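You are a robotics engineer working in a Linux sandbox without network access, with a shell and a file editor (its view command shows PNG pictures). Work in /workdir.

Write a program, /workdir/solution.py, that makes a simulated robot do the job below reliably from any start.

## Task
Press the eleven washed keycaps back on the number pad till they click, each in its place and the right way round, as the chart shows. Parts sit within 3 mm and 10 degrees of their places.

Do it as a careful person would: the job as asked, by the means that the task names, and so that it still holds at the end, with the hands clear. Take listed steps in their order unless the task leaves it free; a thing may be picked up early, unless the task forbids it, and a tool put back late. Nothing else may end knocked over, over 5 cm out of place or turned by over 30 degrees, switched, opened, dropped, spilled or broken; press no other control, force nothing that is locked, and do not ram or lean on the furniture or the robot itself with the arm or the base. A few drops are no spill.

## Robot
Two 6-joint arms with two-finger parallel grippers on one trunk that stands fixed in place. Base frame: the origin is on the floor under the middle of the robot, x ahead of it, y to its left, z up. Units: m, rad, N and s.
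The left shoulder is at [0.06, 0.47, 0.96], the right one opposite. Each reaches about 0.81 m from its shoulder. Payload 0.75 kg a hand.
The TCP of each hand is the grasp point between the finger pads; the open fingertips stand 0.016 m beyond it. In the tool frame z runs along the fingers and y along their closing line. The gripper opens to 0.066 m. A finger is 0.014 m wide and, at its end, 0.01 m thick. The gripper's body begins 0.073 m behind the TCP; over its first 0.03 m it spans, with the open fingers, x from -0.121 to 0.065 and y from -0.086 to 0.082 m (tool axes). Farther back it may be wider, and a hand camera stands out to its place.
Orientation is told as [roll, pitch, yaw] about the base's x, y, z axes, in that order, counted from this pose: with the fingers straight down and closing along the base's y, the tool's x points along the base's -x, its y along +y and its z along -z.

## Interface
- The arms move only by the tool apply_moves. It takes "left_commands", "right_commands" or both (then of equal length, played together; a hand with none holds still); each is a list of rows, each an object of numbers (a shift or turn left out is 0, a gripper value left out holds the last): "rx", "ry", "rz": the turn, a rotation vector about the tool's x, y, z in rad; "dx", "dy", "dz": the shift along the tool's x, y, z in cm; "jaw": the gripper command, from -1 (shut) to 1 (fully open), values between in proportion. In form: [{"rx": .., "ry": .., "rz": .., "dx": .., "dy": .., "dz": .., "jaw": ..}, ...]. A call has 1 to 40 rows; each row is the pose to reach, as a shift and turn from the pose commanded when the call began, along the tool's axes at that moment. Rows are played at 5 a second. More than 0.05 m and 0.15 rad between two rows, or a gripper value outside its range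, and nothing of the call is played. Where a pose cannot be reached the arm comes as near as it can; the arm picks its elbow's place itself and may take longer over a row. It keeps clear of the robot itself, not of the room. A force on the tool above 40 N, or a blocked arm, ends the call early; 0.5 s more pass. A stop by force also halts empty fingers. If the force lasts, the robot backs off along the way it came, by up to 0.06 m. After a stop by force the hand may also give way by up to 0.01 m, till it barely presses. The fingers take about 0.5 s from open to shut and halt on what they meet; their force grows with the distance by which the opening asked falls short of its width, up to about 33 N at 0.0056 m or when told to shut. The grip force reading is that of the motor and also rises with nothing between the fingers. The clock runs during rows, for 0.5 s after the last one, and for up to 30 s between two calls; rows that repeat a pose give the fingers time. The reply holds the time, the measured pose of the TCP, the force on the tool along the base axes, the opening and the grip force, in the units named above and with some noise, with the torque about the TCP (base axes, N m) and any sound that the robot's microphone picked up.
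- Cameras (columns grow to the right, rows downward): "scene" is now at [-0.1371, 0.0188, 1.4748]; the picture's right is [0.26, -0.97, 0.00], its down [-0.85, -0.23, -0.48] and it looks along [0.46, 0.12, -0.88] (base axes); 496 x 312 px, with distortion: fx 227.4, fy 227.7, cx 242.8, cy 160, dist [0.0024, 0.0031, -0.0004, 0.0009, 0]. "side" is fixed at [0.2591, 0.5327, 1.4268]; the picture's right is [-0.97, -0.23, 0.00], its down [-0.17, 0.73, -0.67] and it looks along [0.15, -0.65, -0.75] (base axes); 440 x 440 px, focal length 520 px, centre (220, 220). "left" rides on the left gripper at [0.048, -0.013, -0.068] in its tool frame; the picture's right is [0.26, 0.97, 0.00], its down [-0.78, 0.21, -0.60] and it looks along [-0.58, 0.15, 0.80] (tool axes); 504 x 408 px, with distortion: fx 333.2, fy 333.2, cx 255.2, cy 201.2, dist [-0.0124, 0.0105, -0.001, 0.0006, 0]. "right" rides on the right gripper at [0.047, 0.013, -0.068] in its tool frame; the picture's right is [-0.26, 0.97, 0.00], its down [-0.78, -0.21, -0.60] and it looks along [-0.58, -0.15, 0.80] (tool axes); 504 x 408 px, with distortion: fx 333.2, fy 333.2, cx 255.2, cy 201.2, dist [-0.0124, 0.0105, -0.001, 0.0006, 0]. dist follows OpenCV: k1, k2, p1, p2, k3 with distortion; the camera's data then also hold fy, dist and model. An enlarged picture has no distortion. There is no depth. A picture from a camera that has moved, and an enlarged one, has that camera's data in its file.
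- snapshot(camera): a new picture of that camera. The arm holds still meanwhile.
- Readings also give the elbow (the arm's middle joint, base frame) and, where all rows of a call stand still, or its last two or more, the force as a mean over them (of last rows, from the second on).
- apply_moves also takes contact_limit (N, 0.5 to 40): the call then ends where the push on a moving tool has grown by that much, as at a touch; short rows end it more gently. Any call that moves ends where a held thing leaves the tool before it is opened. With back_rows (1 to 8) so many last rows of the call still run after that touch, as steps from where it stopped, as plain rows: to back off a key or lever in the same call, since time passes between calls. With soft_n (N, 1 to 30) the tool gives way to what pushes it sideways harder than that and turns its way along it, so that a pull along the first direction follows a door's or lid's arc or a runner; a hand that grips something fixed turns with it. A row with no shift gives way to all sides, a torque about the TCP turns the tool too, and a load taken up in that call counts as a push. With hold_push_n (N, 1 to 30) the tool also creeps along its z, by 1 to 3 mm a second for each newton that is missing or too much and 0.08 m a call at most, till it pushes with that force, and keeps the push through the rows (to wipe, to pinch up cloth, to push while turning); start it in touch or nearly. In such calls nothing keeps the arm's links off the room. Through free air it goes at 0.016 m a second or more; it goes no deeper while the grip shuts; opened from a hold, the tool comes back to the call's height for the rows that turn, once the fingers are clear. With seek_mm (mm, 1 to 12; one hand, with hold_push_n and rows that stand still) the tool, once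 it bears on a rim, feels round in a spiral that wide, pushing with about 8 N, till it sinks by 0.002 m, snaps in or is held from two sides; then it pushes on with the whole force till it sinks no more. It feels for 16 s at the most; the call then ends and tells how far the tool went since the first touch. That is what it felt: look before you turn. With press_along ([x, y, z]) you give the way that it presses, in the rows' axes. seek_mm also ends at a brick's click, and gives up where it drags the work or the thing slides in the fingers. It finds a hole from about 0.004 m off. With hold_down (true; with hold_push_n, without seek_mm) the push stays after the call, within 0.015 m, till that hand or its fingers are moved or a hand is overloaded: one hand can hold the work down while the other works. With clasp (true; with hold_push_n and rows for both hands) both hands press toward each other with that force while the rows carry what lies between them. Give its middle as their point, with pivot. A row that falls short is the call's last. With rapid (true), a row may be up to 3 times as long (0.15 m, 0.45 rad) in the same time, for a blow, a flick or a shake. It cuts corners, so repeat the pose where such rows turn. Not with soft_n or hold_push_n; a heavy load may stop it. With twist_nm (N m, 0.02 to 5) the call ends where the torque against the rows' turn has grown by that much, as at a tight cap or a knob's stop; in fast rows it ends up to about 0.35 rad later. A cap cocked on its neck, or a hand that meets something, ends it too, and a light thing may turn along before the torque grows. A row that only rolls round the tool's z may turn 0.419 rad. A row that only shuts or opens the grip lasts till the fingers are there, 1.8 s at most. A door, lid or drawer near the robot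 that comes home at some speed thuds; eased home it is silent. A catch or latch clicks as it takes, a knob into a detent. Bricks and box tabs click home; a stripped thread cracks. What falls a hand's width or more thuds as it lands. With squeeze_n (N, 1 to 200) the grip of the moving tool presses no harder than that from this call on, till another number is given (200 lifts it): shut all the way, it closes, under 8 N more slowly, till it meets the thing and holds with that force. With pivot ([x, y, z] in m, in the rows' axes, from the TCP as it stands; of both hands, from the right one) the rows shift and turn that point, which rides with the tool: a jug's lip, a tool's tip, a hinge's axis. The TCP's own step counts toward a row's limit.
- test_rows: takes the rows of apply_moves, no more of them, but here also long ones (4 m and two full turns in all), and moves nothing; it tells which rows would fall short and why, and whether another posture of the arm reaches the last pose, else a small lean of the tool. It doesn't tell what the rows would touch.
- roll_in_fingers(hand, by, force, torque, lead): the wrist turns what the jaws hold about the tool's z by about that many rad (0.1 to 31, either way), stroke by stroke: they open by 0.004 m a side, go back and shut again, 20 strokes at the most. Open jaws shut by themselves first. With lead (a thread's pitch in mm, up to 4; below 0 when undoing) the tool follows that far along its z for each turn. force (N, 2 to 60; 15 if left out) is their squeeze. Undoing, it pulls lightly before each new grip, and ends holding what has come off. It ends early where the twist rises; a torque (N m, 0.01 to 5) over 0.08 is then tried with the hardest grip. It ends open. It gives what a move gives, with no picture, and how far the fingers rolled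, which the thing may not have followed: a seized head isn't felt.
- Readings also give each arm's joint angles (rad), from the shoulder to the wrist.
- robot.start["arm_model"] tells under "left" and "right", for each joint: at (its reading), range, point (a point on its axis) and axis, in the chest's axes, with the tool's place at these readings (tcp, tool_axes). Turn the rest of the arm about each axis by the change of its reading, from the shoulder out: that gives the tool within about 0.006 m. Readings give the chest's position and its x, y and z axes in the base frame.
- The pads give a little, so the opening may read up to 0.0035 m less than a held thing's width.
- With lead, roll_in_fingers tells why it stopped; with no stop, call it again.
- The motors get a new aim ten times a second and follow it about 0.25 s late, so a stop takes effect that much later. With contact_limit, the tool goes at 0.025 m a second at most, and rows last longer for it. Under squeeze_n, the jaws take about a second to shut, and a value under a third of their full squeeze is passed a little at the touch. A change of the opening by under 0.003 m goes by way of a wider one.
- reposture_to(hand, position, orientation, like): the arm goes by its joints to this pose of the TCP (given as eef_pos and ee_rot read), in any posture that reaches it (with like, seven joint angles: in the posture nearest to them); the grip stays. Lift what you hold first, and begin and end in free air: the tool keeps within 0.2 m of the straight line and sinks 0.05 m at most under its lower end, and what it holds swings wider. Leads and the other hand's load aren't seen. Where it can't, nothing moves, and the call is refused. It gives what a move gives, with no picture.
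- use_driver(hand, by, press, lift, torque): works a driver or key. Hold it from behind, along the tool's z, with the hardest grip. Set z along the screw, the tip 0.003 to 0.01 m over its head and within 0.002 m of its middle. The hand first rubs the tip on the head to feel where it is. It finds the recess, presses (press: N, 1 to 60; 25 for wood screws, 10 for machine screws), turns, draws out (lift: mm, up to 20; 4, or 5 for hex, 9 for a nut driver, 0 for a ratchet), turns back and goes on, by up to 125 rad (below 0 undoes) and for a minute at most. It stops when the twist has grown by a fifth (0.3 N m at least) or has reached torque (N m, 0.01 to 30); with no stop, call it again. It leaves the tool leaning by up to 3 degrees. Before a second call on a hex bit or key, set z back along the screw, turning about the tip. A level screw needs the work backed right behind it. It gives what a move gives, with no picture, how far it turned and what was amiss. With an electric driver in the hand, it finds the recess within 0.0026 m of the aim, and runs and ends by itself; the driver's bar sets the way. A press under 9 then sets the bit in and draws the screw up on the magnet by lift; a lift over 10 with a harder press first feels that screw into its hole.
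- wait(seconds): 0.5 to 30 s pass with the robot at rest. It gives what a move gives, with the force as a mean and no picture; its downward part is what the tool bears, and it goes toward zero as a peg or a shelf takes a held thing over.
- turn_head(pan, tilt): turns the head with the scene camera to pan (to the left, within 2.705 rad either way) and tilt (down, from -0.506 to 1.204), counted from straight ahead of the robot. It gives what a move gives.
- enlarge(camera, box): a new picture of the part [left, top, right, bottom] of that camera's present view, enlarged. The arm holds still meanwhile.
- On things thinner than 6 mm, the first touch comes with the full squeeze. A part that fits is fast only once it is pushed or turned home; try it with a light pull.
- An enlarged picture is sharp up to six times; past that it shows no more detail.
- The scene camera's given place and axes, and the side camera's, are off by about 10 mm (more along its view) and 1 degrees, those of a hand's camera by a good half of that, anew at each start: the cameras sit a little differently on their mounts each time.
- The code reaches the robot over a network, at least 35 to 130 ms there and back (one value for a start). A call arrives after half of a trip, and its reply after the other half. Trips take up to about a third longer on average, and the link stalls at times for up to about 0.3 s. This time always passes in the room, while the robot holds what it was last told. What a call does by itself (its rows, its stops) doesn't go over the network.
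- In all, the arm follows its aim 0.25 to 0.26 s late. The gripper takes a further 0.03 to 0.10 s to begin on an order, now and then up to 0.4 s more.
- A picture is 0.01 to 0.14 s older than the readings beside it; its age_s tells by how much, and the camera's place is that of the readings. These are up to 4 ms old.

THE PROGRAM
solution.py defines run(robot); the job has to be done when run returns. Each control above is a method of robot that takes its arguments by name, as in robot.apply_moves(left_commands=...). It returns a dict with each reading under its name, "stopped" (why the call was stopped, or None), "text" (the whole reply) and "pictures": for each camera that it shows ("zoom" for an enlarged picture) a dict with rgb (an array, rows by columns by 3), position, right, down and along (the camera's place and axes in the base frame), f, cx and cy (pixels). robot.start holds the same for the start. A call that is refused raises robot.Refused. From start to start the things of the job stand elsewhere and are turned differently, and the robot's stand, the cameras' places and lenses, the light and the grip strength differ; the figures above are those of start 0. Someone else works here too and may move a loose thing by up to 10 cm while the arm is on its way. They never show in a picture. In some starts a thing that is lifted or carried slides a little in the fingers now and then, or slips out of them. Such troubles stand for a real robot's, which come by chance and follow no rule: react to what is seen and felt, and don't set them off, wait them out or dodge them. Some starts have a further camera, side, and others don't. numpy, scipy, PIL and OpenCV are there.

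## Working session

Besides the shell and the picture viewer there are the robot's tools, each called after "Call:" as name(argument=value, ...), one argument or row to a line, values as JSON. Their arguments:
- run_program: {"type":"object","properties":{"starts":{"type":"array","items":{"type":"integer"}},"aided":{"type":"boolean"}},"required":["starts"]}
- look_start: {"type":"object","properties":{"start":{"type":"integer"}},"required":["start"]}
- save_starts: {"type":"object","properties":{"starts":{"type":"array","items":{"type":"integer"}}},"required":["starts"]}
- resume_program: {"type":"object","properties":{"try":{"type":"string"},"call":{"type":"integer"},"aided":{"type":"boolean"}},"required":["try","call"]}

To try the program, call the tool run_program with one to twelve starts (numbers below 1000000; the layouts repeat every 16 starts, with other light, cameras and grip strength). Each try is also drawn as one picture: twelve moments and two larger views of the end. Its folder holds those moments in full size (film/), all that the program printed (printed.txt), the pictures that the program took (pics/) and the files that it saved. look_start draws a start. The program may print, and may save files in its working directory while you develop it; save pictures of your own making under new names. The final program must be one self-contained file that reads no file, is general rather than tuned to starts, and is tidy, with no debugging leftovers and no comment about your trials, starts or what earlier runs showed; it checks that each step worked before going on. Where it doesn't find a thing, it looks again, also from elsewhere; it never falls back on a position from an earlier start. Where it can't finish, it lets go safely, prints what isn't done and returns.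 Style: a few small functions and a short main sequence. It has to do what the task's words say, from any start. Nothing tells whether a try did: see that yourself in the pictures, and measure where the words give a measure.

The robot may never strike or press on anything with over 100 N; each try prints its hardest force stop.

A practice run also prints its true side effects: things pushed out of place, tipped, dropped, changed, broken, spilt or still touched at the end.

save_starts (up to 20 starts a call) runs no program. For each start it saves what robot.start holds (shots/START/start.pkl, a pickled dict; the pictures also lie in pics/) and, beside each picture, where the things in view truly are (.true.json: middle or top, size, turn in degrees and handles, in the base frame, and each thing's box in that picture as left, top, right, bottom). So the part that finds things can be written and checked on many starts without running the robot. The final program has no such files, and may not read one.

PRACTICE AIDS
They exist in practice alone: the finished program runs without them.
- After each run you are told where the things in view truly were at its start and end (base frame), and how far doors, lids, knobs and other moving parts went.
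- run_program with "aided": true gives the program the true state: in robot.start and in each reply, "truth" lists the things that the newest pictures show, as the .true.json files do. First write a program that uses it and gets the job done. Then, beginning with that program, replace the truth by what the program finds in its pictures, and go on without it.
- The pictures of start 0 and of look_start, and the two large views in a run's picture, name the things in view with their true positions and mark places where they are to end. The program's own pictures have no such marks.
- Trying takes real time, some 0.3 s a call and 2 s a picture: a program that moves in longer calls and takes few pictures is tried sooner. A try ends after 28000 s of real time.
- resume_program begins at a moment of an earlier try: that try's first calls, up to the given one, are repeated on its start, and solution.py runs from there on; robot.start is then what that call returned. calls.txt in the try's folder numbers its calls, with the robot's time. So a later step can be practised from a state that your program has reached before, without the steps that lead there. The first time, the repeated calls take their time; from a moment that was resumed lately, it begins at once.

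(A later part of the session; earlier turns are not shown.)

```bash
cd /workdir && cat src/40_arm.py src/50_world.py src/55_moving.py
```

```text
# ---------------------------------------------------------------- arms

JOINTS = [0, 1, 3, 4, 5, 6]
NEARLY_STRAIGHT = .3
FINGERTIPS = shift(2.7, 0, 16)
# How far a joint's command must lead its angle to turn it down or up (rad), and its stiffness (N mm/rad).
LEADS = np.array([[-5.5, 5.5], [-35, -7], [-15, -3.5], [-3, 3], [-2.5, 2.5], [-7, 7]]) / 1000
STIFFNESS = np.array([43, 265, 227, 10, 37, 10]) * 1000.


class Setback(Exception):
    """A step did not work out."""


class Arm:
    """One arm with its hand camera. Poses are those of the fingertips as they truly stand."""

    def __init__(self, robot, side):
        self.robot, self.side = robot, side
        start, model = robot.start, robot.start['arm_model'][side]
        chest = frame(np.array(start['chest axes']).T, 1000 * np.array(start['chest position']))
        axes = np.array(model['axis'])[JOINTS] @ chest[:3, :3].T
        self.axes = axes / norm(axes, axis=1)[:, None]
        self.points = carry(chest, 1000 * np.array(model['point'])[JOINTS])
        self.rest, self.limits = np.array(model['at'])[JOINTS], np.array(model['range'])[JOINTS]
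        self.rest_pose = chest @ frame(Rotation.from_matrix(np.array(model['tool_axes']).T).as_matrix(),
                                       1000 * np.array(model['tcp']))
        self.outward, self.clicks = np.sign(self.points[0, 1]), 0
        self.take(start)
        self.mount = inv(self.read) @ camera_pose(start['pictures'][side])
        self.in_camera = inv(self.mount) @ FINGERTIPS
        self.errors = np.zeros(12)
        self.trim, self.unsure = np.zeros(6), 1.
        self.command = self.led(self.angles, 0)
        self.holding, self.held, self.direct = None, None, False

    def take(self, reply):
        """Notes the readings of a reply."""
        turn = Rotation.from_euler('xyz', reply[self.side + '_ee_rot']).as_matrix() @ DOWN
        self.read = frame(turn, 1000 * np.array(reply[self.side + '_eef_pos']))
        self.angles = self.solve(self.read)
        self.width = 1000 * reply[self.side + '_width']
        self.touching = reply[self.side + '_ft_force'][2] > 4
        self.clicks += bool(re.search('^heard.*(snap|click)', reply['text'], re.MULTILINE))
        self.stopped = reply['stopped']

    def chain(self, angles):
        """The TCP's pose at these joint angles, and each joint's twist about the base's origin."""
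        pose, twists = np.eye(4), []
        for axis, point, angle in zip(self.axes, self.points, angles - self.rest):
            twists.append(np.r_[pose[:3, :3] @ axis, pose[:3, :3] @ point + pose[:3, 3]])
            turn = rotation(axis * angle)
            pose = pose @ frame(turn, point - turn @ point)
        twists = np.array(twists)
        return pose @ self.rest_pose, np.c_[twists[:, :3], np.cross(twists[:, 3:], twists[:, :3])].T

    def solve(self, goal):
        """The joint angles, elbow up, that put the TCP at `goal`; the arm is straight if that is too far."""
        axes, motion = self.axes, goal @ inv(self.rest_pose)
        shoulder, elbow, wrist = self.points[[1, 2, 4]]
        upper, fore, out = elbow - shoulder, wrist - elbow, carry(motion, wrist) - shoulder
        bend = np.arccos(min(1, (out @ out - upper @ upper - fore @ fore) / (2 * norm(upper) * norm(fore))))
        bend -= angle_about(axes[2], upper, fore)
        swing = angle_about(axes[0], upper + fore, out)
        dip = angle_about(axes[1], upper + rotation(axes[2] * bend) @ fore, out @ rotation(axes[0] * swing))
        left = (rotation(axes[0] * swing) @ rotation(axes[1] * (dip + bend))).T @ motion[:3, :3]
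        roll = angle_about(axes[3], axes[5], left @ axes[5])
        left = rotation(-axes[3] * roll) @ left
        pitch = angle_about(axes[4], axes[5], left @ axes[5])
        spin = angle_about(axes[5], axes[4], rotation(-axes[4] * pitch) @ left @ axes[4])
        return wrapped(self.rest + (swing, dip, bend, roll, pitch, spin))

    def truly(self, read):
        """Where the fingertips stand when the TCP reads so, in about the present posture."""
        bend = inv(self.chain(self.angles)[0]) @ self.chain(self.angles + self.errors[:6])[0]
        return read @ bend @ FINGERTIPS @ twist(self.errors[6:])

    @property
    def pose(self):
        return self.truly(self.read)

    def tips(self, angles):
        """Where the fingertips stand at these joint readings."""
        return self.chain(angles + self.errors[:6])[0] @ FINGERTIPS @ twist(self.errors[6:])

    def posture(self, pose):
        """The joint readings that put the fingertips at `pose`, or None if it is out of reach."""
        angles = self.solve(pose @ inv(FINGERTIPS @ twist(self.errors[6:]))) - self.errors[:6]
        inside = (angles > self.limits[:, 0] + .04).all() and (angles < self.limits[:, 1] - .04).all()
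        return angles if inside and min(angles[2], angles[4]) > NEARLY_STRAIGHT else None

    def play(self, commands, width=None, **options):
        """Commands a list of joint angles, one a row, and raises if the arm is stopped."""
        steps, last = [], self.command
        for angles in commands:
            change = untwist(inv(self.chain(last)[0]) @ self.chain(angles)[0])
            count = int(max(norm(change[:3]) / .14, norm(change[3:]) / 42)) + 1
            steps += [last + (angles - last) * part / count for part in range(1, count + 1)]
            last = angles
        for first in range(0, len(steps), 20):
            base, rows = inv(self.chain(self.command)[0]), []
            for angles in steps[first:first + 20]:
                row = untwist(base @ self.chain(angles)[0]) * (1, 1, 1, .1, .1, .1)
                rows.append(dict(zip(('rx', 'ry', 'rz', 'dx', 'dy', 'dz'), row.round(6).tolist())))
                if width is not None:
                    rows[-1]['jaw'] = float(np.clip(2 * width / OPEN - 1, -1, 1))
            self.take(self.robot.apply_moves(**{self.side + '_commands': rows}, **options))
            self.command = self.angles if self.stopped else angles
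            if self.stopped:
                raise Setback(self.stopped)

    def reset(self, angles):
        """Commands a posture outright, where rows would count from a command that is not known."""
        pose = self.chain(self.led(angles, 0))[0]
        self.take(self.robot.reposture_to(
            hand=self.side, position=(pose[:3, 3] / 1000).tolist(), like=np.insert(angles, 2, 0).tolist(),
            orientation=Rotation.from_matrix(pose[:3, :3] @ DOWN).as_euler('xyz').tolist()))
        self.command = self.led(angles, 0)

    def led(self, angles, way):
        """The command that brings the joints to `angles` when they turn that way, or holds them there."""
        return angles + self.trim + LEADS.mean(1) + np.ptp(LEADS, axis=1) / 2 * np.clip(way / 5e-4, -1, 1)

    def line(self, start, goal, pace):
        """Postures that take the TCP straight from one posture to another, `pace` mm a row."""
        here, there = self.chain(start)[0], self.chain(goal)[0]
        turn = max(norm(untwist(inv(here) @ there)[:3]), *np.abs(goal - start))
        count = int(max(norm(there[:3, 3] - here[:3, 3]) / pace, turn / .12)) + 1
        path = []
        for part in np.arange(1, count) / count:
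            angles = start + part * (goal - start)
            pose = frame(self.chain(angles)[0][:3, :3], here[:3, 3] + part * (there - here)[:3, 3])
            straight = self.solve(pose)
            path.append(straight if straight[2] > NEARLY_STRAIGHT and abs(straight[5] - angles[5]) < 1 else angles)
        return path + [goal]

    def follow(self, postures, pace=25, width=None):
        """Goes through postures on straight lines, and ends in the middle of the joints' slack, where they don't creep."""
        commands, last = [], self.angles
        for posture in postures:
            for n, angles in enumerate(self.line(last, posture, pace)):
                commands += [self.led(last, angles - last)] * (n == 0) + [self.led(angles, angles - last)]
                last = angles
        self.play(commands + commands[-1:] * 2 + [self.led(last, 0)], width)

    def reach(self, pose):
        angles = self.posture(pose)
        if angles is None:
            raise Setback('out of reach')
        return angles

    def move(self, *poses, pace=25, width=None):
        """Goes to within a few mm of each pose in turn."""
        self.follow([self.reach(pose) for pose in poses], pace, width)

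    def jacobian(self, angles):
        """How the fingertips move with each joint."""
        pose, twists = self.chain(angles + self.errors[:6])
        return twists[3:] + np.cross(twists[:3].T, (pose @ FINGERTIPS)[:3, 3]).T

    def run_up(self, angles, drop):
        """A turn of every joint that, in sum, lowers the fingertips by `drop`."""
        way = np.array([3, 0, 10, 0, 0, 10]) / 1000 * min(1, drop / 4)
        jacobian = self.jacobian(angles)
        way[[1, 3, 4]] = np.linalg.solve(jacobian[:, [1, 3, 4]], (0, 0, -drop) - jacobian @ way)
        return way

    def lower_to(self, pose, width=None):
        """Comes down onto a pose, always with the same run-up, so that friction takes the same toll."""
        angles = self.reach(pose)
        self.unsure += min(1, 3 * np.abs(angles - self.angles).max()) + .05
        self.follow([angles - self.run_up(angles, 5), angles], width=width)
        if not self.touching:
            self.unsure /= 1 + self.unsure
            self.trim = (self.trim + self.unsure * (angles - self.angles).clip(-.008, .008)).clip(-.014, .014)

    def settle(self, pose, across, upright, width=None):
        """Lowers the fingertips onto a pose until the readings show them that near to it, or they touch something."""
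        for slack in np.linspace(1, 1.6, 9):
            self.lower_to(pose, width)
            miss = (pose - self.pose)[:3, 3]
            if norm(miss[:2]) < across * slack and abs(miss[2]) < upright * slack:
                return True
            if self.touching:
                break
        return False

    def push(self, pose, force):
        """Bears down with about that many newtons on what stands at `pose`."""
        angles = self.reach(pose)
        self.play([self.led(angles, self.run_up(angles, 5)) - self.jacobian(angles)[2] * force / STIFFNESS] * 2)

    def grip(self, width, squeeze=200):
        self.play([self.command], width, squeeze_n=squeeze)

    def look(self, points=None, zoom=6):
        """A picture of these points of the room, or of all that the camera sees."""
        whole = self.robot.start['pictures'][self.side]
        size = np.array(whole['rgb'].shape[1::-1])
        box = np.r_[0, 0, size]
        if points is not None:
            seen = carry(self.in_camera @ inv(self.pose), points)
            pixels = ((whole['cx'], whole['cy']) + whole['f'] * seen[:, :2] / np.maximum(seen[:, 2:], 1)).clip(0, size)
            half = size / 2 * np.clip((np.ptp(pixels, axis=0) / size).max(), 1 / zoom, 1)
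            middle = np.clip((pixels.min(0) + pixels.max(0)) / 2, half, size - half)
            box = np.r_[middle - half, middle + half]
        view = View(self.robot.enlarge(camera=self.side, box=[round(edge) for edge in box])['pictures']['zoom'])
        self.read = view.read @ inv(self.mount)
        for side in (1, -1):
            view.hide(self.in_camera, finger_corners(self.width - .8, side, 55) + (0, 0, .4))
        return view

    def camera(self, view):
        """Where the camera truly stood for a picture that has just been taken."""
        return self.truly(view.read @ inv(self.mount)) @ inv(self.in_camera)


# ---------------------------------------------------------------- what is where

DECK_FRONT, DECK_TOP = 180., 845.
USUAL_BENCH, SWITCH_TOP = 760., -5.5


class World:
    """A Kalman filter over the arms' errors, the bench's height and the places of the things on it.

    A cap is `known` while it stands on the bench, `seated` once it is on its stem, and then `clicked`.
    """

    def __init__(self, arms):
        self.arms = arms
        self.slots = {name: slice(25 + 3 * n, 28 + 3 * n) for n, name in enumerate(['pad'] + CAPS)}
        self.state = np.zeros(25 + 3 * len(self.slots))
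        self.state[24] = USUAL_BENCH
        errors = np.r_[np.radians([1.5, 1, 1, 2.5, 2, 2.5, .4, .4, .4]), 1, .5, .5]
        self.doubt = np.diag(np.r_[errors, errors, 30, np.ones(3 * len(self.slots))] ** 2)
        self.last = {}
        for n, arm in enumerate(arms):
            arm.errors = self.state[12 * n:12 * n + 12]
            self.last[arm] = arm.angles
        self.known, self.seated, self.clicked = set(), set(), set()
        self.places, self.failures = [], []

    @property
    def bench(self):
        return self.state[24]

    def pose(self, name):
        yaw, x, y = self.state[self.slots[name]]
        return level((x, y, self.bench + (PAD_HEIGHT if name == 'pad' else CAP_HEIGHT)), yaw)

    def seat(self, name):
        return self.pose('pad') @ shift(*SEATS[name])

    def put(self, name, pose):
        """Starts afresh with a thing at about this pose."""
        slot = self.slots[name]
        self.state[slot] = yaw_of(pose), *pose[:2, 3]
        self.doubt[slot], self.doubt[:, slot] = 0, 0
        self.doubt[slot, slot] = np.diag([.2, 15, 15]) ** 2
        self.known.add(name)
        self.places += list(rectangle(pose @ shift(*PAD_MIDDLE), PAD_HALF)[:, :2]) if name == 'pad' else [pose[:2, 3]]

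    def nudge(self, name):
        """Allows for a thing having been pushed a little."""
        slot = self.slots[name]
        self.doubt[slot, slot] += np.diag([.02, 2, 2]) ** 2

    def expect(self, arm, view, name):
        """A thing's pose in the camera's frame, its covariance, and how it depends on the state."""
        first = 12 * self.arms.index(arm)
        joints = range(first, first + 6)
        self.doubt[joints, joints] += (.002 * np.abs(arm.angles - self.last[arm]).max()) ** 2
        self.last[arm] = arm.angles
        pose, camera = self.pose(name), arm.camera(view)
        effect = np.zeros((6, len(self.state)))
        effect[:, joints] = -adjoint(inv(pose)) @ arm.chain(arm.angles + arm.errors[:6])[1]
        effect[:, first + 6:first + 12] = -adjoint(inv(pose) @ camera @ arm.in_camera)
        effect[5, 24] = 1
        effect[2:5, self.slots[name]] = np.block([[1, np.zeros(2)], [np.zeros((2, 1)), pose[:2, :2].T]])
        return inv(camera) @ pose, effect @ self.doubt @ effect.T + spread(.2, .3), effect

    def learn(self, expected, pose, doubt):
        guess, prior, effect = expected
        gain = self.doubt @ effect.T @ inv(prior)
        self.state += gain @ untwist(inv(guess) @ pose)
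        self.doubt -= gain @ (prior - doubt) @ gain.T

    def heights(self, points, ignore=()):
        """How far points lie above the pad, the loose caps and the robot's deck."""
        tops = np.where(points[:, 0] < DECK_FRONT, DECK_TOP, -np.inf)
        for name in self.known - set(ignore):
            pose = self.pose(name)
            middle, half = (PAD_MIDDLE, PAD_HALF) if name == 'pad' else (0, half_size(name))
            over = (np.abs(carry(inv(pose), points) - middle)[:, :2] < half + 2.5).all(1)
            tops[over] = np.maximum(tops[over], pose[2, 3])
        return points[:, 2] - tops

    def trespass(self, points):
        """How deep points reach into what may stand around the caps: the chart behind, parts at the sides."""
        if not self.places:
            return 0
        low, high = np.min(self.places, 0), np.max(self.places, 0)
        x, y, z = (points - (0, 0, self.bench)).T
        behind = np.minimum(x - high[0] - 25 - z / 2, 285 - z)
        beside = np.minimum(np.maximum(low[1] - y, y - high[1]) - 60, 88 - z)
        return max(0, behind.max()) + max(0, beside.max()) / 3


def surprise(expected, pose):
    """By how many standard deviations a pose differs from the expected one."""
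    change = untwist(inv(expected[0]) @ pose)
    return np.sqrt(change @ np.linalg.solve(expected[1], change))


# ---------------------------------------------------------------- getting about

BODY = np.array(list(product(np.linspace(-124, 62, 8), np.linspace(-86, 86, 7), (-89, -119))))


def clash(world, pose, width, margin=0., ignore=()):
    """A cost for how badly the hand is in the way of things at this pose."""
    points = carry(pose, np.vstack([BODY, finger_points(width)]))
    deep = margin - world.heights(points, ignore).min()
    low = world.bench + 40 - points[:len(BODY), 2].min()
    return (6 + min(deep, 20) if deep > 0 else 0) + .3 * world.trespass(points) + .1 * max(low, 0)


def travel(world, arm, goal, height=50, width=None):
    """Goes up, across and down to `goal`, as low as is clear of everything."""
    routes = []
    for lift in (0, 15, 35, 60, 100, 150):
        ends = [arm.posture(at_height(pose, world.bench + height + lift)) for pose in (arm.pose, goal)]
        if any(angles is None for angles in ends):
            continue
        poses = [arm.tips(angles) for angles in arm.line(*ends, 20)]
        cost = max(clash(world, pose, max(arm.width, width or 0), 7) for pose in poses)
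        routes.append((cost + lift / 200, ends))
        if cost < .1:
            break
    if not routes:
        raise Setback('out of reach')
    postures = [arm.angles] + min(routes, key=lambda route: route[0])[1] + [arm.reach(goal)]
    arm.follow([angles for last, angles in zip(postures, postures[1:]) if np.abs(angles - last).max() > .002],
               width=width)


def parking(arm):
    return hand((280, arm.outward * 420, 1000), 0)


def park(world, arm):
    if norm((arm.pose - parking(arm))[:3, 3]) > 40:
        travel(world, arm, parking(arm))


def make_room(world, arm):
    for other in world.arms:
        if other is not arm:
            park(world, other)


def bearing(arm, point):
    return np.arctan2(*(point - arm.points[0])[1::-1])


def view_from(world, arm, point, distance, turn=0.):
    """Takes the hand's camera to about that distance from a point; tells whether it could."""
    for farther, part, lean in product((1, 1.3, 1.7), (1, .5, 0), (.15, -.1, -.3, -.5)):
        back = distance * farther
        pose = hand(point, bearing(arm, point) + turn * part, lean) @ shift(.34 * back - 45, 0, 84 - .94 * back)
        angles = arm.posture(pose)
        if angles is not None and angles[2] > .55 and clash(world, pose, OPEN, 25) < 1:
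            make_room(world, arm)
            travel(world, arm, pose, width=None if arm.holding else OPEN)
            return True
    return False


def nearest_arm(world, point):
    """The arm that is busy with a cap, else the one that is best placed for this point."""
    return min(world.arms, key=lambda arm: (
        not arm.holding, norm(point - arm.points[1]) + .15 * norm(point - arm.pose[:3, 3])))


def draw_back(world, arm):
    """Lifts a hand that has met with a setback, and takes note if its cap is gone."""
    stopped = arm.stopped
    if arm.holding and arm.width < 8:
        world.put(arm.holding, arm.pose)
        world.known.discard(arm.holding)
        arm.holding = None
    for height in (50, 30):
        angles = arm.posture(at_height(arm.pose, world.bench + height))
        if angles is not None and (stopped or arm.pose[2, 3] < world.bench + height - 10):
            arm.follow([angles])
            break
    if stopped:
        arm.reset(arm.angles)
```

```bash
cd /workdir && cat src/60_looking.py src/70_planning.py
```

```text
# ---------------------------------------------------------------- looking

ALL_ROUND = range(0, 360, 12)


def measure(world, arm, view, name, fit, start):
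    """Fits a thing from `start` and, if fit(...) accepts it, learns from that. Gives its pose in the room."""
    for _ in range(2):
        expected = world.expect(arm, view, name)
        result = fit(expected[0], expected[1], start)
        if result is not None and surprise(expected, result[0]) < 5:
            world.learn(expected, *result)
            return arm.camera(view) @ result[0]
        result = fit(start, spread(4, 8), start)
        if result is None or tilt_of(arm.camera(view) @ result[0]) > .2:
            return None
        start = result[0]
        world.put(name, arm.camera(view) @ start)
    return None


def measure_pad(world, arm, view, start, least):
    """As measure, where at least that many of the pad's marks, and most of those in sight, must agree."""
    def fit(guess, doubt, start):
        pose, doubt, seen = fit_pad(view, world.seated, guess, doubt, start)
        good = sum(likeness > .75 for likeness in seen.values())
        return (pose, doubt) if good >= max(least, .7 * len(seen)) else None

    return measure(world, arm, view, 'pad', fit, start)


def measure_cap(world, arm, view, name, start):
    def fit(guess, doubt, start):
        pose, doubt, likeness = fit_cap(view, name, guess, doubt, start)
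        return (pose, doubt) if likeness > .95 else None

    return measure(world, arm, view, name, fit, start)


def look_at_pad(world, arm):
    return arm.look(rectangle(world.pose('pad') @ shift(*PAD_MIDDLE), PAD_HALF + 2))


def see_pad(world, arm, view, reaches=(0, 6, 45)):
    """The pad's pose if it is about where it is expected, else None."""
    for reach in reaches:
        start = world.expect(arm, view, 'pad')[0]
        if reach:
            start = search_pad(view, start, reach, world.seated, range(-reach, reach + 1, 2))[1]
        pose = measure_pad(world, arm, view, start, 3 + reach // 15)
        if pose is not None:
            return pose
    return None


def see_cap(world, arm, name):
    """A cap's pose if it stands about where it is expected, else None."""
    view = arm.look(rectangle(world.pose(name), (20, 20)))
    found = search_caps(view, world.expect(arm, view, name)[0], 16, [name], range(-20, 21, 5), 30)
    return measure_cap(world, arm, view, name, found[0][2]) if found else None


def locate_cap(view, name, guess, reach=9):
    """A cap's pose near `guess`, which may be off by a tilt as well: (likeness, pose)."""
    pose, _, likeness = fit_cap(view, name, guess, spread(5, 1.5))
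    best = likeness, pose
    for tilt in ((0, 0), (.2, 0), (-.2, 0), (0, .2), (0, -.2), (.45, 0), (-.45, 0), (0, .45), (0, -.45)):
        if best[0] > .98:
            break
        for _, _, pose in search_caps(view, guess @ twist([*tilt, 0, 0, 0, 0]), reach, [name], range(-24, 25, 8), 30)[:1]:
            for _ in range(2):
                pose, _, likeness = fit_cap(view, name, guess, spread(15, 3), pose)
            best = max(best, (likeness, pose), key=lambda trial: trial[0])
    return best


def see_held(arm):
    """Notes how the cap sits between the fingers, and raises if it isn't seen there."""
    view = arm.look(rectangle(arm.pose @ arm.held, (14, 14)))
    likeness, pose = locate_cap(view, arm.holding, arm.in_camera @ arm.held)
    if likeness < .88:
        raise Setback('the cap is not seen between the fingers')
    arm.held = inv(arm.in_camera) @ pose


def identify(view, names, rough):
    """Which of these legends lies at a rough pose: (likeness, name, pose)."""
    trials = sorted((trial for name in names for trial in search_caps(view, rough, 1.5, [name], ALL_ROUND, 28)[:1]),
                    key=lambda trial: -trial[0])
    fits = [(name, *fit_cap(view, name, start, spread([1, 1, 8], [3, 3, 1.5]))) for _, name, start in trials[:3]]
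    return max(((likeness, name, pose) for name, pose, _, likeness in fits), key=lambda fit: fit[0], default=(0, '', rough))


def spot_caps(world, arm, point):
    """Looks around a point of the bench and notes the caps that stand there."""
    view = arm.look(rectangle(shift(*point), (85, 85)))
    names = [name for name in CAPS if name not in world.seated and name != arm.holding]
    for _, _, rough in search_caps(view, inv(arm.camera(view)) @ shift(*point), 105, names, ALL_ROUND, 20, .66)[:8]:
        likeness, name, pose = identify(view, names, rough)
        if likeness > .95 and world.heights(carry(arm.camera(view) @ pose, [(0, 0, 0)]), CAPS)[0] > 0:
            if name not in world.known:
                world.put(name, arm.camera(view) @ pose)
            measure_cap(world, arm, view, name, pose)


def stations(world, around, reach):
    """Takes a camera over the bench, from `around` outward and then again from other sides; yields (arm, point)."""
    far = np.max(world.places, 0)[0] + 130
    for turn, offset in ((0, 0), (.7, 65)):
        points = [np.r_[around + step, world.bench + CAP_HEIGHT]
                  for step in product(np.arange(-390, 391, 130) + offset, repeat=2) if norm(step) < reach]
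        points = [point for point in points if DECK_FRONT < point[0] < far]
        while points:
            point = points.pop(np.argmin([norm(point[:2] - around) + .5 * min(
                norm((point - arm.pose[:3, 3])[:2]) for arm in world.arms) for point in points]))
            arm = nearest_arm(world, point)
            if view_from(world, arm, point, 270, turn):
                yield arm, point


def find_caps(world, names, around, reach):
    """Looks over the bench till these caps are found; tells whether they were."""
    for arm, point in stations(world, around, reach):
        spot_caps(world, arm, point)
        if world.known.issuperset(names):
            return True
    return False


def spot_pad(world, arm, point):
    """Looks around a point for the pad, at any height that the bench may have; tells whether it is there."""
    steps = np.sqrt(world.doubt[24, 24]) * 3 // 20
    pose = shift(*point)
    for reach in (130, 25):
        view = arm.look(rectangle(pose, (reach + 50, reach + 50)))
        camera = arm.camera(view)
        ray = (pose - camera)[:3, 3] / (pose - camera)[2, 3]
        planes = [inv(camera) @ shift(*pose[:3, 3] + ray * (point[2] + 20 * step - pose[2, 3]))
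                  for step in np.arange(-steps, steps + 1)]
        _, start = max((search_pad(view, plane, reach, world.seated, range(0, 360, 3)) for plane in planes),
                       key=lambda trial: trial[0])
        pose = camera @ start
    start, _, seen = fit_pad(view, world.seated, start, spread(4, 15))
    if sum(likeness > .75 for likeness in seen.values()) < 9:
        return False
    world.put('pad', camera @ start)
    return measure_pad(world, arm, view, start, 9) is not None


def find_pad(world):
    """Looks for the pad from high above the bench: around its last place, or in front of the robot."""
    around = carry(world.pose('pad'), PAD_MIDDLE)[:2] if world.places else (430, 0)
    world.known.discard('pad')
    for turn, step in product((0, .8), ((0, 0), (-90, 0), (90, 0), (0, 130), (0, -130), (0, 260), (0, -260))):
        point = np.r_[np.add(around, step), world.bench + PAD_HEIGHT]
        arm = nearest_arm(world, point)
        if view_from(world, arm, point, 360, turn) and spot_pad(world, arm, point):
            return
    world.known.discard('pad')
    raise Setback('the pad is nowhere to be seen')


def find_fingers(world, arm):
    """Measures where the fingers are in the camera; the brightest of several pictures shows them on a light ground."""
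    views = {}
    for aside, looks in ((130, ((66, -.7), (66, 0), (42, 0), (42, .7))), (105, ((66, .7), (66, 0), (42, 0), (42, -.7)))):
        view_from(world, arm, world.pose('pad')[:3, 3] + (-30, arm.outward * aside, 0), 240)
        home = arm.pose
        for width, turn in looks:
            pose = home @ twist([0, 0, turn, 0, 0, 0])
            arm.move(home if arm.posture(pose) is None else pose, width=width)
            view = arm.look()
            if width in views:
                view.gray = np.maximum(view.gray, views[width][0].gray)
            views[width] = view, arm.width
        pose, contrast = fit_fingers(list(views.values()), arm.in_camera)
        if contrast > .21:
            break
    arm.in_camera = pose


def calibrate(world, arm):
    """Learns the arm's errors from pictures of the pad."""
    find_fingers(world, arm)
    for distance, turn in ((210, 0), (170, 1.2), (140, -1.2)):
        if view_from(world, arm, carry(world.pose('pad'), PAD_MIDDLE), distance, turn):
            if see_pad(world, arm, look_at_pad(world, arm), (45,)) is None:
                find_pad(world)


# ---------------------------------------------------------------- planning

DEPTH, SQUEEZE = 8., 2.
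LEANS = {0: 0, -16: .8, -23: 1.1, -30: 1.6, -40: 3.5, 16: 1.2, 23: 1.8}
RELAY = 4.
Option = namedtuple('Option', 'cost arm hold')


def hold_at(depth, yaw, lean):
    """The hand's pose on a cap, with the lowest part of the fingertips over the cap's middle."""
    return hand((0, 0, -depth), yaw, lean) @ shift(TIP * np.sign(lean), 0, 0)


def span(name, hold):
    """How wide the cap's foot is between the fingers."""
    return 2 * half_size(name) @ np.abs(hold[:2, 1])


def options(world, skews=(0,)):
    return [Option(cost + .15 * abs(skew), arm, hold_at(DEPTH, np.radians(yaw + skew), np.radians(lean)))
            for arm, yaw, skew, (lean, cost) in product(world.arms, (0, 90, 180, 270), skews, LEANS.items())]


def strain(world, name, option, pose):
    """A cost for having a cap at `pose` in this hold."""
    pose = pose @ option.hold
    angles = option.arm.posture(pose)
    if angles is None:
        return np.inf
    tight = np.array([angles[1] - 1.08, .6 - angles[2], .5 - angles[4], abs(angles[5]) - 2.7, abs(angles[3]) - 1.2])
    failed = sum(norm((failure - pose)[:3, 3]) < 12 and norm((failure - pose)[:3, :3]) < .4 for failure in world.failures)
    return (10 * tight.clip(0).sum() + 2 * max(0, 1 - angles[2]) + 3 * failed
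            + clash(world, pose, span(name, option.hold) + 9, ignore=[name]))


def ranked(world, name, candidates, pose):
    """The options that can have the cap at `pose`, with that cost added, best first."""
    costed = [option._replace(cost=option.cost + strain(world, name, option, pose)) for option in candidates]
    return sorted((option for option in costed if option.cost < np.inf), key=lambda option: option.cost)


def release_height(world, name, hold):
    """How near to its seat the hand can take a cap before the fingers meet the keys around it."""
    tips = carry(hold, finger_points(span(name, hold) + 3, (0, 5))) + SEATS[name]
    floors = np.full(len(tips), SWITCH_TOP)
    for key in FIXED + list(world.seated):
        floors[(np.abs(tips - SEATS[key])[:, :2] < half_size(key) - .5).all(1)] = .8
    return max(5., (floors - tips[:, 2]).max())


def placings(world, name):
    """The holds in which a cap can be brought to its seat, best first."""
    drops = [option._replace(cost=option.cost + (release_height(world, name, option.hold) > 7) * (.5 + 3 * (name == '0')))
             for option in options(world)]
    return ranked(world, name, drops, world.seat(name) @ shift(0, 0, DEPTH + 1))


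def plan(world, name):
    """How to take up a cap, and whether that hold will do for its seat as well."""
    placing, here = placings(world, name), world.pose(name)
    routes = [(option.cost, option, True) for option in ranked(world, name, placing, here)[:1]]
    if placing and not (routes and routes[0][0] < placing[0].cost + RELAY):
        routes += [(option.cost + placing[0].cost + RELAY, option, False)
                   for option in ranked(world, name, options(world, (0, -18, 18, -36, 36)), here)[:1]]
    if not routes:
        raise Setback('out of reach')
    return min(routes, key=lambda route: route[0])[1:]


def free_spots(world):
    """Places on the bench, among those of the caps, where there is room to put one down."""
    hull = cv2.convexHull(np.float32(world.places))
    pad = carry(world.pose('pad'), PAD_MIDDLE)[:2]
    ring = np.array(list(product(np.linspace(-28, 28, 5), np.linspace(-28, 28, 5), [world.bench])))
    spots = [pad + step for step in product(np.arange(-180, 181, 30.), repeat=2)]
    return [spot for spot in spots if cv2.pointPolygonTest(hull, tuple(spot), False) >= 0
            and world.heights(ring + (*spot, 0)).min() >= 0]


def standing(world, arm, spot, yaw, lean):
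    """The pose of the held cap just over a spot of the bench, for a hand that stands so."""
    tips = hand((0, 0, 0), yaw, lean)
    cap = tips @ arm.held
    lowest = min(carry(cap, cap_corners(arm.holding))[:, 2].min(), carry(tips, finger_points(arm.width, [0]))[:, 2].min())
    return shift(*spot - cap[:2, 3], world.bench + 1 - lowest) @ cap


def resting_place(world, arm):
    """Where best to stand the held cap, so that it can be taken up again for its seat."""
    name, held = arm.holding, Option(0, arm, inv(arm.held))
    placing, seat = placings(world, name)[:8], world.seat(name)[:2, 3]
    leans = {np.radians(lean): cost / 2 + 8 * tilt_of(hand((0, 0, 0), 0, np.radians(lean)) @ arm.held)
             for lean, cost in LEANS.items()}
    trials = sorted(((cost + (norm(spot - arm.pose[:2, 3]) + norm(spot - seat)) / 100, spot, lean)
                     for spot in free_spots(world) for lean, cost in leans.items()), key=lambda trial: trial[0])
    best = np.inf, None
    for (cost, spot, lean), yaw in product(trials, np.radians(np.arange(0, 360, 30))):
        if cost + placing[0].cost + .5 > best[0]:
            break
        there = standing(world, arm, spot, yaw, lean)
        cost += strain(world, name, held, there)
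        if cost + placing[0].cost < best[0]:
            onward = ranked(world, name, placing, level((*spot, world.bench + CAP_HEIGHT), yaw_of(there)))
            best = min(best, (cost + (onward[0].cost if onward else 30), there), key=lambda trial: trial[0])
    if best[1] is None:
        raise Setback('there is no room to put the cap down')
    return best[1]
```

```bash
cd /workdir && cat src/80_skills.py src/90_main.py dev/hooks.py dev/x10.py dev/build.sh dev/h6.py dev/rp.py; ls dev out runs
```

```text
# ---------------------------------------------------------------- handling

def sighted(world, name, pose):
    if pose is None:
        world.known.discard(name)
        raise Setback('it is not where it was')
    return pose


def close_on_cap(arm):
    """Grips lightly: a hard grip would shoot the cap out by its sloping sides."""
    arm.grip(0, SQUEEZE)
    for _ in range(4):
        width = arm.width
        arm.play([arm.command])
        if width - arm.width < .3:
            break


def pick(world, name):
    (_, arm, hold), direct = plan(world, name)
    width = span(name, hold) + 9
    make_room(world, arm)
    travel(world, arm, shift(0, 0, 40) @ world.pose(name) @ hold, width=width + 10)
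    cap = sighted(world, name, see_cap(world, arm, name))
    arm.lower_to(shift(0, 0, DEPTH + 7) @ cap @ hold, width)
    cap = sighted(world, name, see_cap(world, arm, name))
    world.failures.append(cap @ hold)
    for last in (False, False, True):
        if not arm.settle(cap @ hold, 1.5, .8):
            raise Setback('the fingers do not get down beside the cap')
        close_on_cap(arm)
        arm.holding, arm.held, arm.direct = name, inv(arm.pose) @ cap, False
        world.known.discard(name)
        see_held(arm)
        if abs((inv(arm.held) - hold)[2, 3]) < 1.4 or last:
            break
        cap = level((arm.pose @ arm.held)[:3, 3], yaw_of(arm.pose @ arm.held))
        world.put(name, cap)
        arm.holding = None
        arm.grip(width)
    arm.direct = direct
    world.failures.pop()


def let_go(arm):
    arm.grip(arm.width + 5)
    arm.holding = None
    arm.move(shift(0, 0, 22) @ arm.pose, pace=10)


def put_down(world, arm):
    """Stands the held cap on the bench."""
    there = resting_place(world, arm)
    goal = there @ inv(arm.held)
    travel(world, arm, shift(0, 0, 10) @ goal, 42)
    arm.settle(goal, 3, 1.5)
    world.put(arm.holding, there)
    let_go(arm)


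def aim(world, arm):
    """Looks at the held cap and the pad; gives the cap's pose from which to let it go."""
    see_held(arm)
    view = look_at_pad(world, arm)
    view.hide(arm.in_camera @ arm.held, cap_corners(arm.holding) * 1.05)
    world.nudge('pad')
    pad = sighted(world, 'pad', see_pad(world, arm, view))
    return pad @ shift(*SEATS[arm.holding]) @ shift(0, 0, release_height(world, arm.holding, inv(arm.held)))


def set_on_stem(world, arm):
    """Lets the held cap go close over its stem."""
    name, foot = arm.holding, shift(0, 0, -CAP_HEIGHT)
    arm.direct = False
    travel(world, arm, world.seat(name) @ shift(0, 0, 24) @ inv(arm.held), 42)
    arm.lower_to(aim(world, arm) @ shift(0, 0, 5) @ inv(arm.held))
    goal = aim(world, arm)
    for slack in (1, 1.2, 1.4, 1.6):
        arm.settle(goal @ inv(arm.held), .9 * slack, 1.3 * slack)
        goal = aim(world, arm)
        miss = untwist(inv(goal @ foot) @ arm.pose @ arm.held @ foot)
        if norm(miss[3:5]) < 1.2 * slack and miss[5] < 2 * slack and norm(miss[:3]) < .08 * slack:
            let_go(arm)
            world.put(name, goal)
            world.known.discard(name)
            return
    raise Setback('the cap does not come to rest over its stem')


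def see_on_stem(world, arm, name):
    """The cap's pose in the room if it lies on its stem, about level and the right way round, else None."""
    view = look_at_pad(world, arm)
    view.hide(world.expect(arm, view, 'pad')[0] @ shift(*SEATS[name]) @ shift(0, 0, 2), cap_corners(name))
    world.nudge('pad')
    seat = sighted(world, 'pad', see_pad(world, arm, view)) @ shift(*SEATS[name])
    view = arm.look(rectangle(seat, (18, 18)))
    likeness, pose = locate_cap(view, name, inv(arm.camera(view)) @ seat @ shift(0, 0, 1))
    miss = untwist(inv(seat) @ arm.camera(view) @ pose)
    good = likeness > .92 and norm(miss[3:5]) < 4.5 and miss[5] < 7 and norm(miss[:2]) < .4 and abs(miss[2]) < .3
    return seat @ twist(miss) if good else None


def press(world, name):
    """Presses a cap that lies on its stem with the shut fingertips, harder and harder till it clicks."""
    holds = [Option(cost + norm(arm.pose[:3] - (world.seat(name) @ hold)[:3]) / 20 + norm((arm.pose - world.seat(name) @ hold)[:3, :3]),
                    arm, shift(0, 0, DEPTH) @ hold) for cost, arm, hold in options(world)]
    _, arm, hold = ranked(world, name, holds, world.seat(name) @ shift(0, 0, 1))[0]
    make_room(world, arm)
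    travel(world, arm, world.seat(name) @ shift(0, 0, 22) @ hold, 42, 46)
    cap = see_on_stem(world, arm, name)
    if cap is None:
        world.seated.discard(name)
        raise Setback('the cap does not lie on its stem')
    seat, clicks = world.seat(name), arm.clicks
    top = level(cap[:3, 3], yaw_of(seat)) @ hold
    arm.settle(shift(0, 0, 4.5) @ top, 1.2, 2.5, width=0)
    for force in (4, 10, 16, 22, 28):
        if arm.clicks == clicks:
            arm.push(top, force)
    arm.move(shift(0, 0, 22) @ top)
    if arm.clicks == clicks:
        raise Setback('the cap does not click')
    world.clicked.add(name)


# ---------------------------------------------------------------- the job

ORDER = '0.456827913'


def look_for(world, name):
    """Finds a cap that has gone from where it was: on its own stem, or anywhere on the bench."""
    last, seat = world.pose(name)[:2, 3], world.seat(name)[:3, 3]
    if norm(last - seat[:2]) < 50:
        arm = nearest_arm(world, seat)
        if view_from(world, arm, seat, 150) and see_on_stem(world, arm, name) is not None:
            world.seated.add(name)
            return
    if not find_caps(world, [name], last, 400):
        raise Setback('the cap is nowhere to be seen')


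def advance(world, name):
    """Takes the next step with a cap, whatever state things are in."""
    arm = next((arm for arm in world.arms if arm.holding), None)
    if 'pad' not in world.known:
        find_pad(world)
    elif arm and arm.direct:
        set_on_stem(world, arm)
        world.seated.add(name)
    elif arm:
        put_down(world, arm)
    elif name in world.seated:
        press(world, name)
    elif name in world.known:
        pick(world, name)
    else:
        look_for(world, name)


def survey(world):
    for arm in world.arms:
        arm.reset(arm.reach(parking(arm)))
    find_pad(world)
    pad = carry(world.pose('pad'), PAD_MIDDLE)
    for arm in sorted(world.arms, key=lambda arm: norm(arm.pose[:3, 3] - pad)):
        calibrate(world, arm)
    find_caps(world, CAPS, pad[:2], 400)


# ---- development only
import pickle,time,traceback
np.set_printoptions(precision=2,suppress=True,linewidth=220)
NAMES=dict(zip('0123456789.','zero one two three four five six seven eight nine point'.split()),pad='number')
class Spy:
    def __init__(s,robot):
        s.robot=robot; s.start=robot.start; s.Refused=robot.Refused; s.log=[]; s.truth={}; s.note(robot.start)
    def note(s,r):
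        for t in r.get('truth') or []: s.truth[t['name'].split()[0]]=t
    def __getattr__(s,name):
        def call(**k):
            r=getattr(s.robot,name)(**k); s.note(r); s.log.append((name,k,r)); return r
        return call
    def true(s,name):
        t=s.truth[NAMES[name]]; T=level(np.array(t['centre'])*[1e3,1e3,0]+[0,0,t['foot_top_z'][1]*1e3],np.radians(t['yaw']))
        return T@shift(-9.5,-3,0) if name=='pad' else T
    def save(s):
        pickle.dump((s.start,s.log),open('log.pkl','wb'))
def run(robot):
    spy=Spy(robot)
    try: main(spy)
    except Exception: traceback.print_exc(); print(traceback.format_exc())
    finally: spy.save(); print('calls',len(spy.log),'pictures',sum(n=='enlarge' for n,_,_ in spy.log),'cpu',round(time.process_time()))
def now(): return next((r['t'] for n,k,r in R.log[::-1] if 't' in r),0)
def say(*a): print('%4.0f'%now(),'#%d'%len(R.log),*a)
def tr(name):
    t=R.truth.get(NAMES[name]); return t and ((np.array(t['centre'])*1e3).round().tolist(),t['tilt'],t['yaw'],t['foot_top_z'][1])
def fmt(T): return 'xyz %s rot %s'%(T[:3,3].round(1),np.degrees(untwist(T)[:3]).round(0))
def hfmt(h):
    lean=np.arcsin(h[2,0]); low=carry(h,finger_points(17,[0]))[:,2].min()
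    return 'yaw %.0f lean %.0f roll %.0f xy %s low %.1f'%(np.degrees(wrapped(yaw_of(h)+np.pi)),np.degrees(lean),np.degrees(np.arcsin(h[2,1])),h[:2,3].round(1),low)
def watch(name,show):
    f=globals()[name]
    def g(*a,**k):
        r=f(*a,**k); show(r,*a,**k); return r
    globals()[name]=g
COUNT=[0]
_lt=Arm.lower_to
def lt(s,*a,**k): COUNT[0]+=1; return _lt(s,*a,**k)
Arm.lower_to=lt
def n(): c=COUNT[0]; COUNT[0]=0; return 'n%d'%c
def holder(): return next(a for a in W.arms if a.holding)
watch('plan',lambda r,w,name: say('==',name,r[0].arm.side,'cost %.1f'%r[0].cost,hfmt(r[0].hold)[:18],'at',w.pose(name)[:2,3].round(),'' if r[1] else 'RELAY'))
watch('pick',lambda r,w,name: say('  held',hfmt(inv(holder().held)),'w %.1f'%holder().width,n()))
_lg=let_go
def let_go(arm):
    name=arm.holding; say('  let go',hfmt(inv(arm.held)),'from',fmt(inv(W.seat(name))@arm.pose@arm.held),'elbow %.2f'%arm.angles[2],n()); _lg(arm)
watch('see_on_stem',lambda r,w,arm,name: say('  lies',r is not None and fmt(inv(w.seat(name))@r),tr(name)))
watch('press',lambda r,w,name: say('  click',n(),'F',R.log[-2][2]['left_ft_force' if 'left_commands' in R.log[-2][1] else 'right_ft_force']))
watch('find_pad',lambda r,w: say('pad',w.pose('pad')[:3,3]))
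watch('calibrate',lambda r,w,a: say(a.side,'fingers',(inv(inv(a.mount)@FINGERTIPS)@a.in_camera)[:3,3],'errors',np.degrees(a.errors[:6]),'bench %.1f'%w.bench))
watch('find_caps',lambda r,w,names,*a: say('found',r,sorted(set(names)-w.known)))
def main(robot):
    global W,R; R=robot
    W=w=World([Arm(robot,s) for s in ('left','right')])
    survey(w); bad=0
    for name in ORDER:
        for attempt in range(12):
            if name in w.clicked: break
            try: advance(w,name)
            except Setback as e:
                say('  SETBACK',name,e,n(),tr(name)); bad+=1
                for a in w.arms: draw_back(w,a)
                if 'nowhere' in str(e) or bad>8: return
    for a in w.arms: park(w,a)
    say('done',sorted(set(CAPS)-w.clicked))
#!/bin/sh
# build.sh extra files...
cd /workdir; cat src/[1-9]*.py dev/hooks.py "$@" > solution.py
import sys; sys.path.insert(0,'dev')
from rp import *
run=sys.argv[1]; G=load(run); np=G['np']; Arm=G['Arm']; inv=G['inv']; fmt=G['fmt']
o=Arm.lower_to
def lt(s,pose,*a,**k):
    o(s,pose,*a,**k); r=G['R'].log[-1][2]; print('        lower #%d'%len(G['R'].log),s.side[0],(s.pose-pose)[:3,3].round(1),np.degrees(G['untwist'](inv(pose)@s.pose)[:3]).round(1),r[s.side+'_ft_force'],'w',round(s.width,1),'trim',(s.trim*1e3).round(),'q',s.angles.round(2))
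Arm.lower_to=lt
oa=G['aim']
def aim(w,arm):
    g=oa(w,arm); foot=G['shift'](0,0,-11.5)
    print('      aim #%d'%len(G['R'].log),G['hfmt'](inv(arm.held)),'goal',fmt(inv(w.seat(arm.holding))@g),'miss',fmt(inv(g@foot)@arm.pose@arm.held@foot)); return g
G['aim']=aim
play(G,run)
"""rp.load(run): the run's own code with the slow searches cached, for replays"""
import sys,io,contextlib,os,pickle,time,hashlib; sys.path.insert(0,'dev')
from replay import *
from mont import mont
def load(run,cache=('search_caps','search_pad','fit_fingers','fit_pad','fit_cap','identify')):
    G={}; exec(open(f'runs/{run}/solution.py').read(),G); path=f'out/cache_{run}.pkl'
    C=pickle.load(open(path,'rb')) if os.path.exists(path) else {}
    G['_cache']=C; G['_save']=lambda: pickle.dump(C,open(path,'wb'))
    for name in cache:
        def wrap(f,name=name):
            def g(*a):
                key=hashlib.md5(pickle.dumps((name,[sorted(x) if isinstance(x,set) else x for x in a if not isinstance(x,G['View'])] if name!='fit_fingers' else (a[1],len(G['R'].log))))).digest()
                if key not in C: C[key]=f(*a)
                return C[key]
            return g
        G[name]=wrap(G[name])
    return G
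def play(G,run):
    try: G['main'](G['Spy'](Fake(run)))
    except Done: pass
    finally: G['_save']()
dev:
a3.py
a4.py
a4b.py
a4c.py
a5.py
a6.py
build.sh
capcal.py
e1.py
e2.py
e3.py
e4.py
e5.py
e6.py
e7.py
e8.py
f1.py
fingcal.py
h1.py
h2.py
h3.py
h4.py
h5.py
h6.py
hecal.py
hooks.py
kin.py
lg.py
lib0.py
lint.py
mkleg.py
mont.py
ov.py
padcal.py
plot.py
r1.py
r2.py
r3.py
replay.py
rp.py
t_ik.py
t_ik2.py
t_vis.py
x1.py
x10.py
x2.py
x3.py
x4.py
x5.py
x5lib.py
x6.py
x7.py
x8.py
x9.py
xlib.py

out:
a1.png
a2.png
cache_019_start4.pkl
cache_020_start12.pkl
cache_020_start4.pkl
capcal.pkl
h.png
h3.txt
h6_12.txt
h6_4.txt
held_016_start7.png
held_016_start8.png
ink.pkl
leg.pkl
m.png
m2.png
padcal.pkl
s.png
scenes.png
src_v1
src_v2
survey.pkl

runs:
002_start0
003_start0
004_start0
004_start1
004_start16
005_start0
006_start0
007_start0
008_start4
008_start9
009_start9
010_start9
011_start9
012_start9
013_start9
014_start9
015_start7
016_start7
016_start8
017_start7
017_start8
018_start2
019_start12
019_start4
020_start12
020_start4
```

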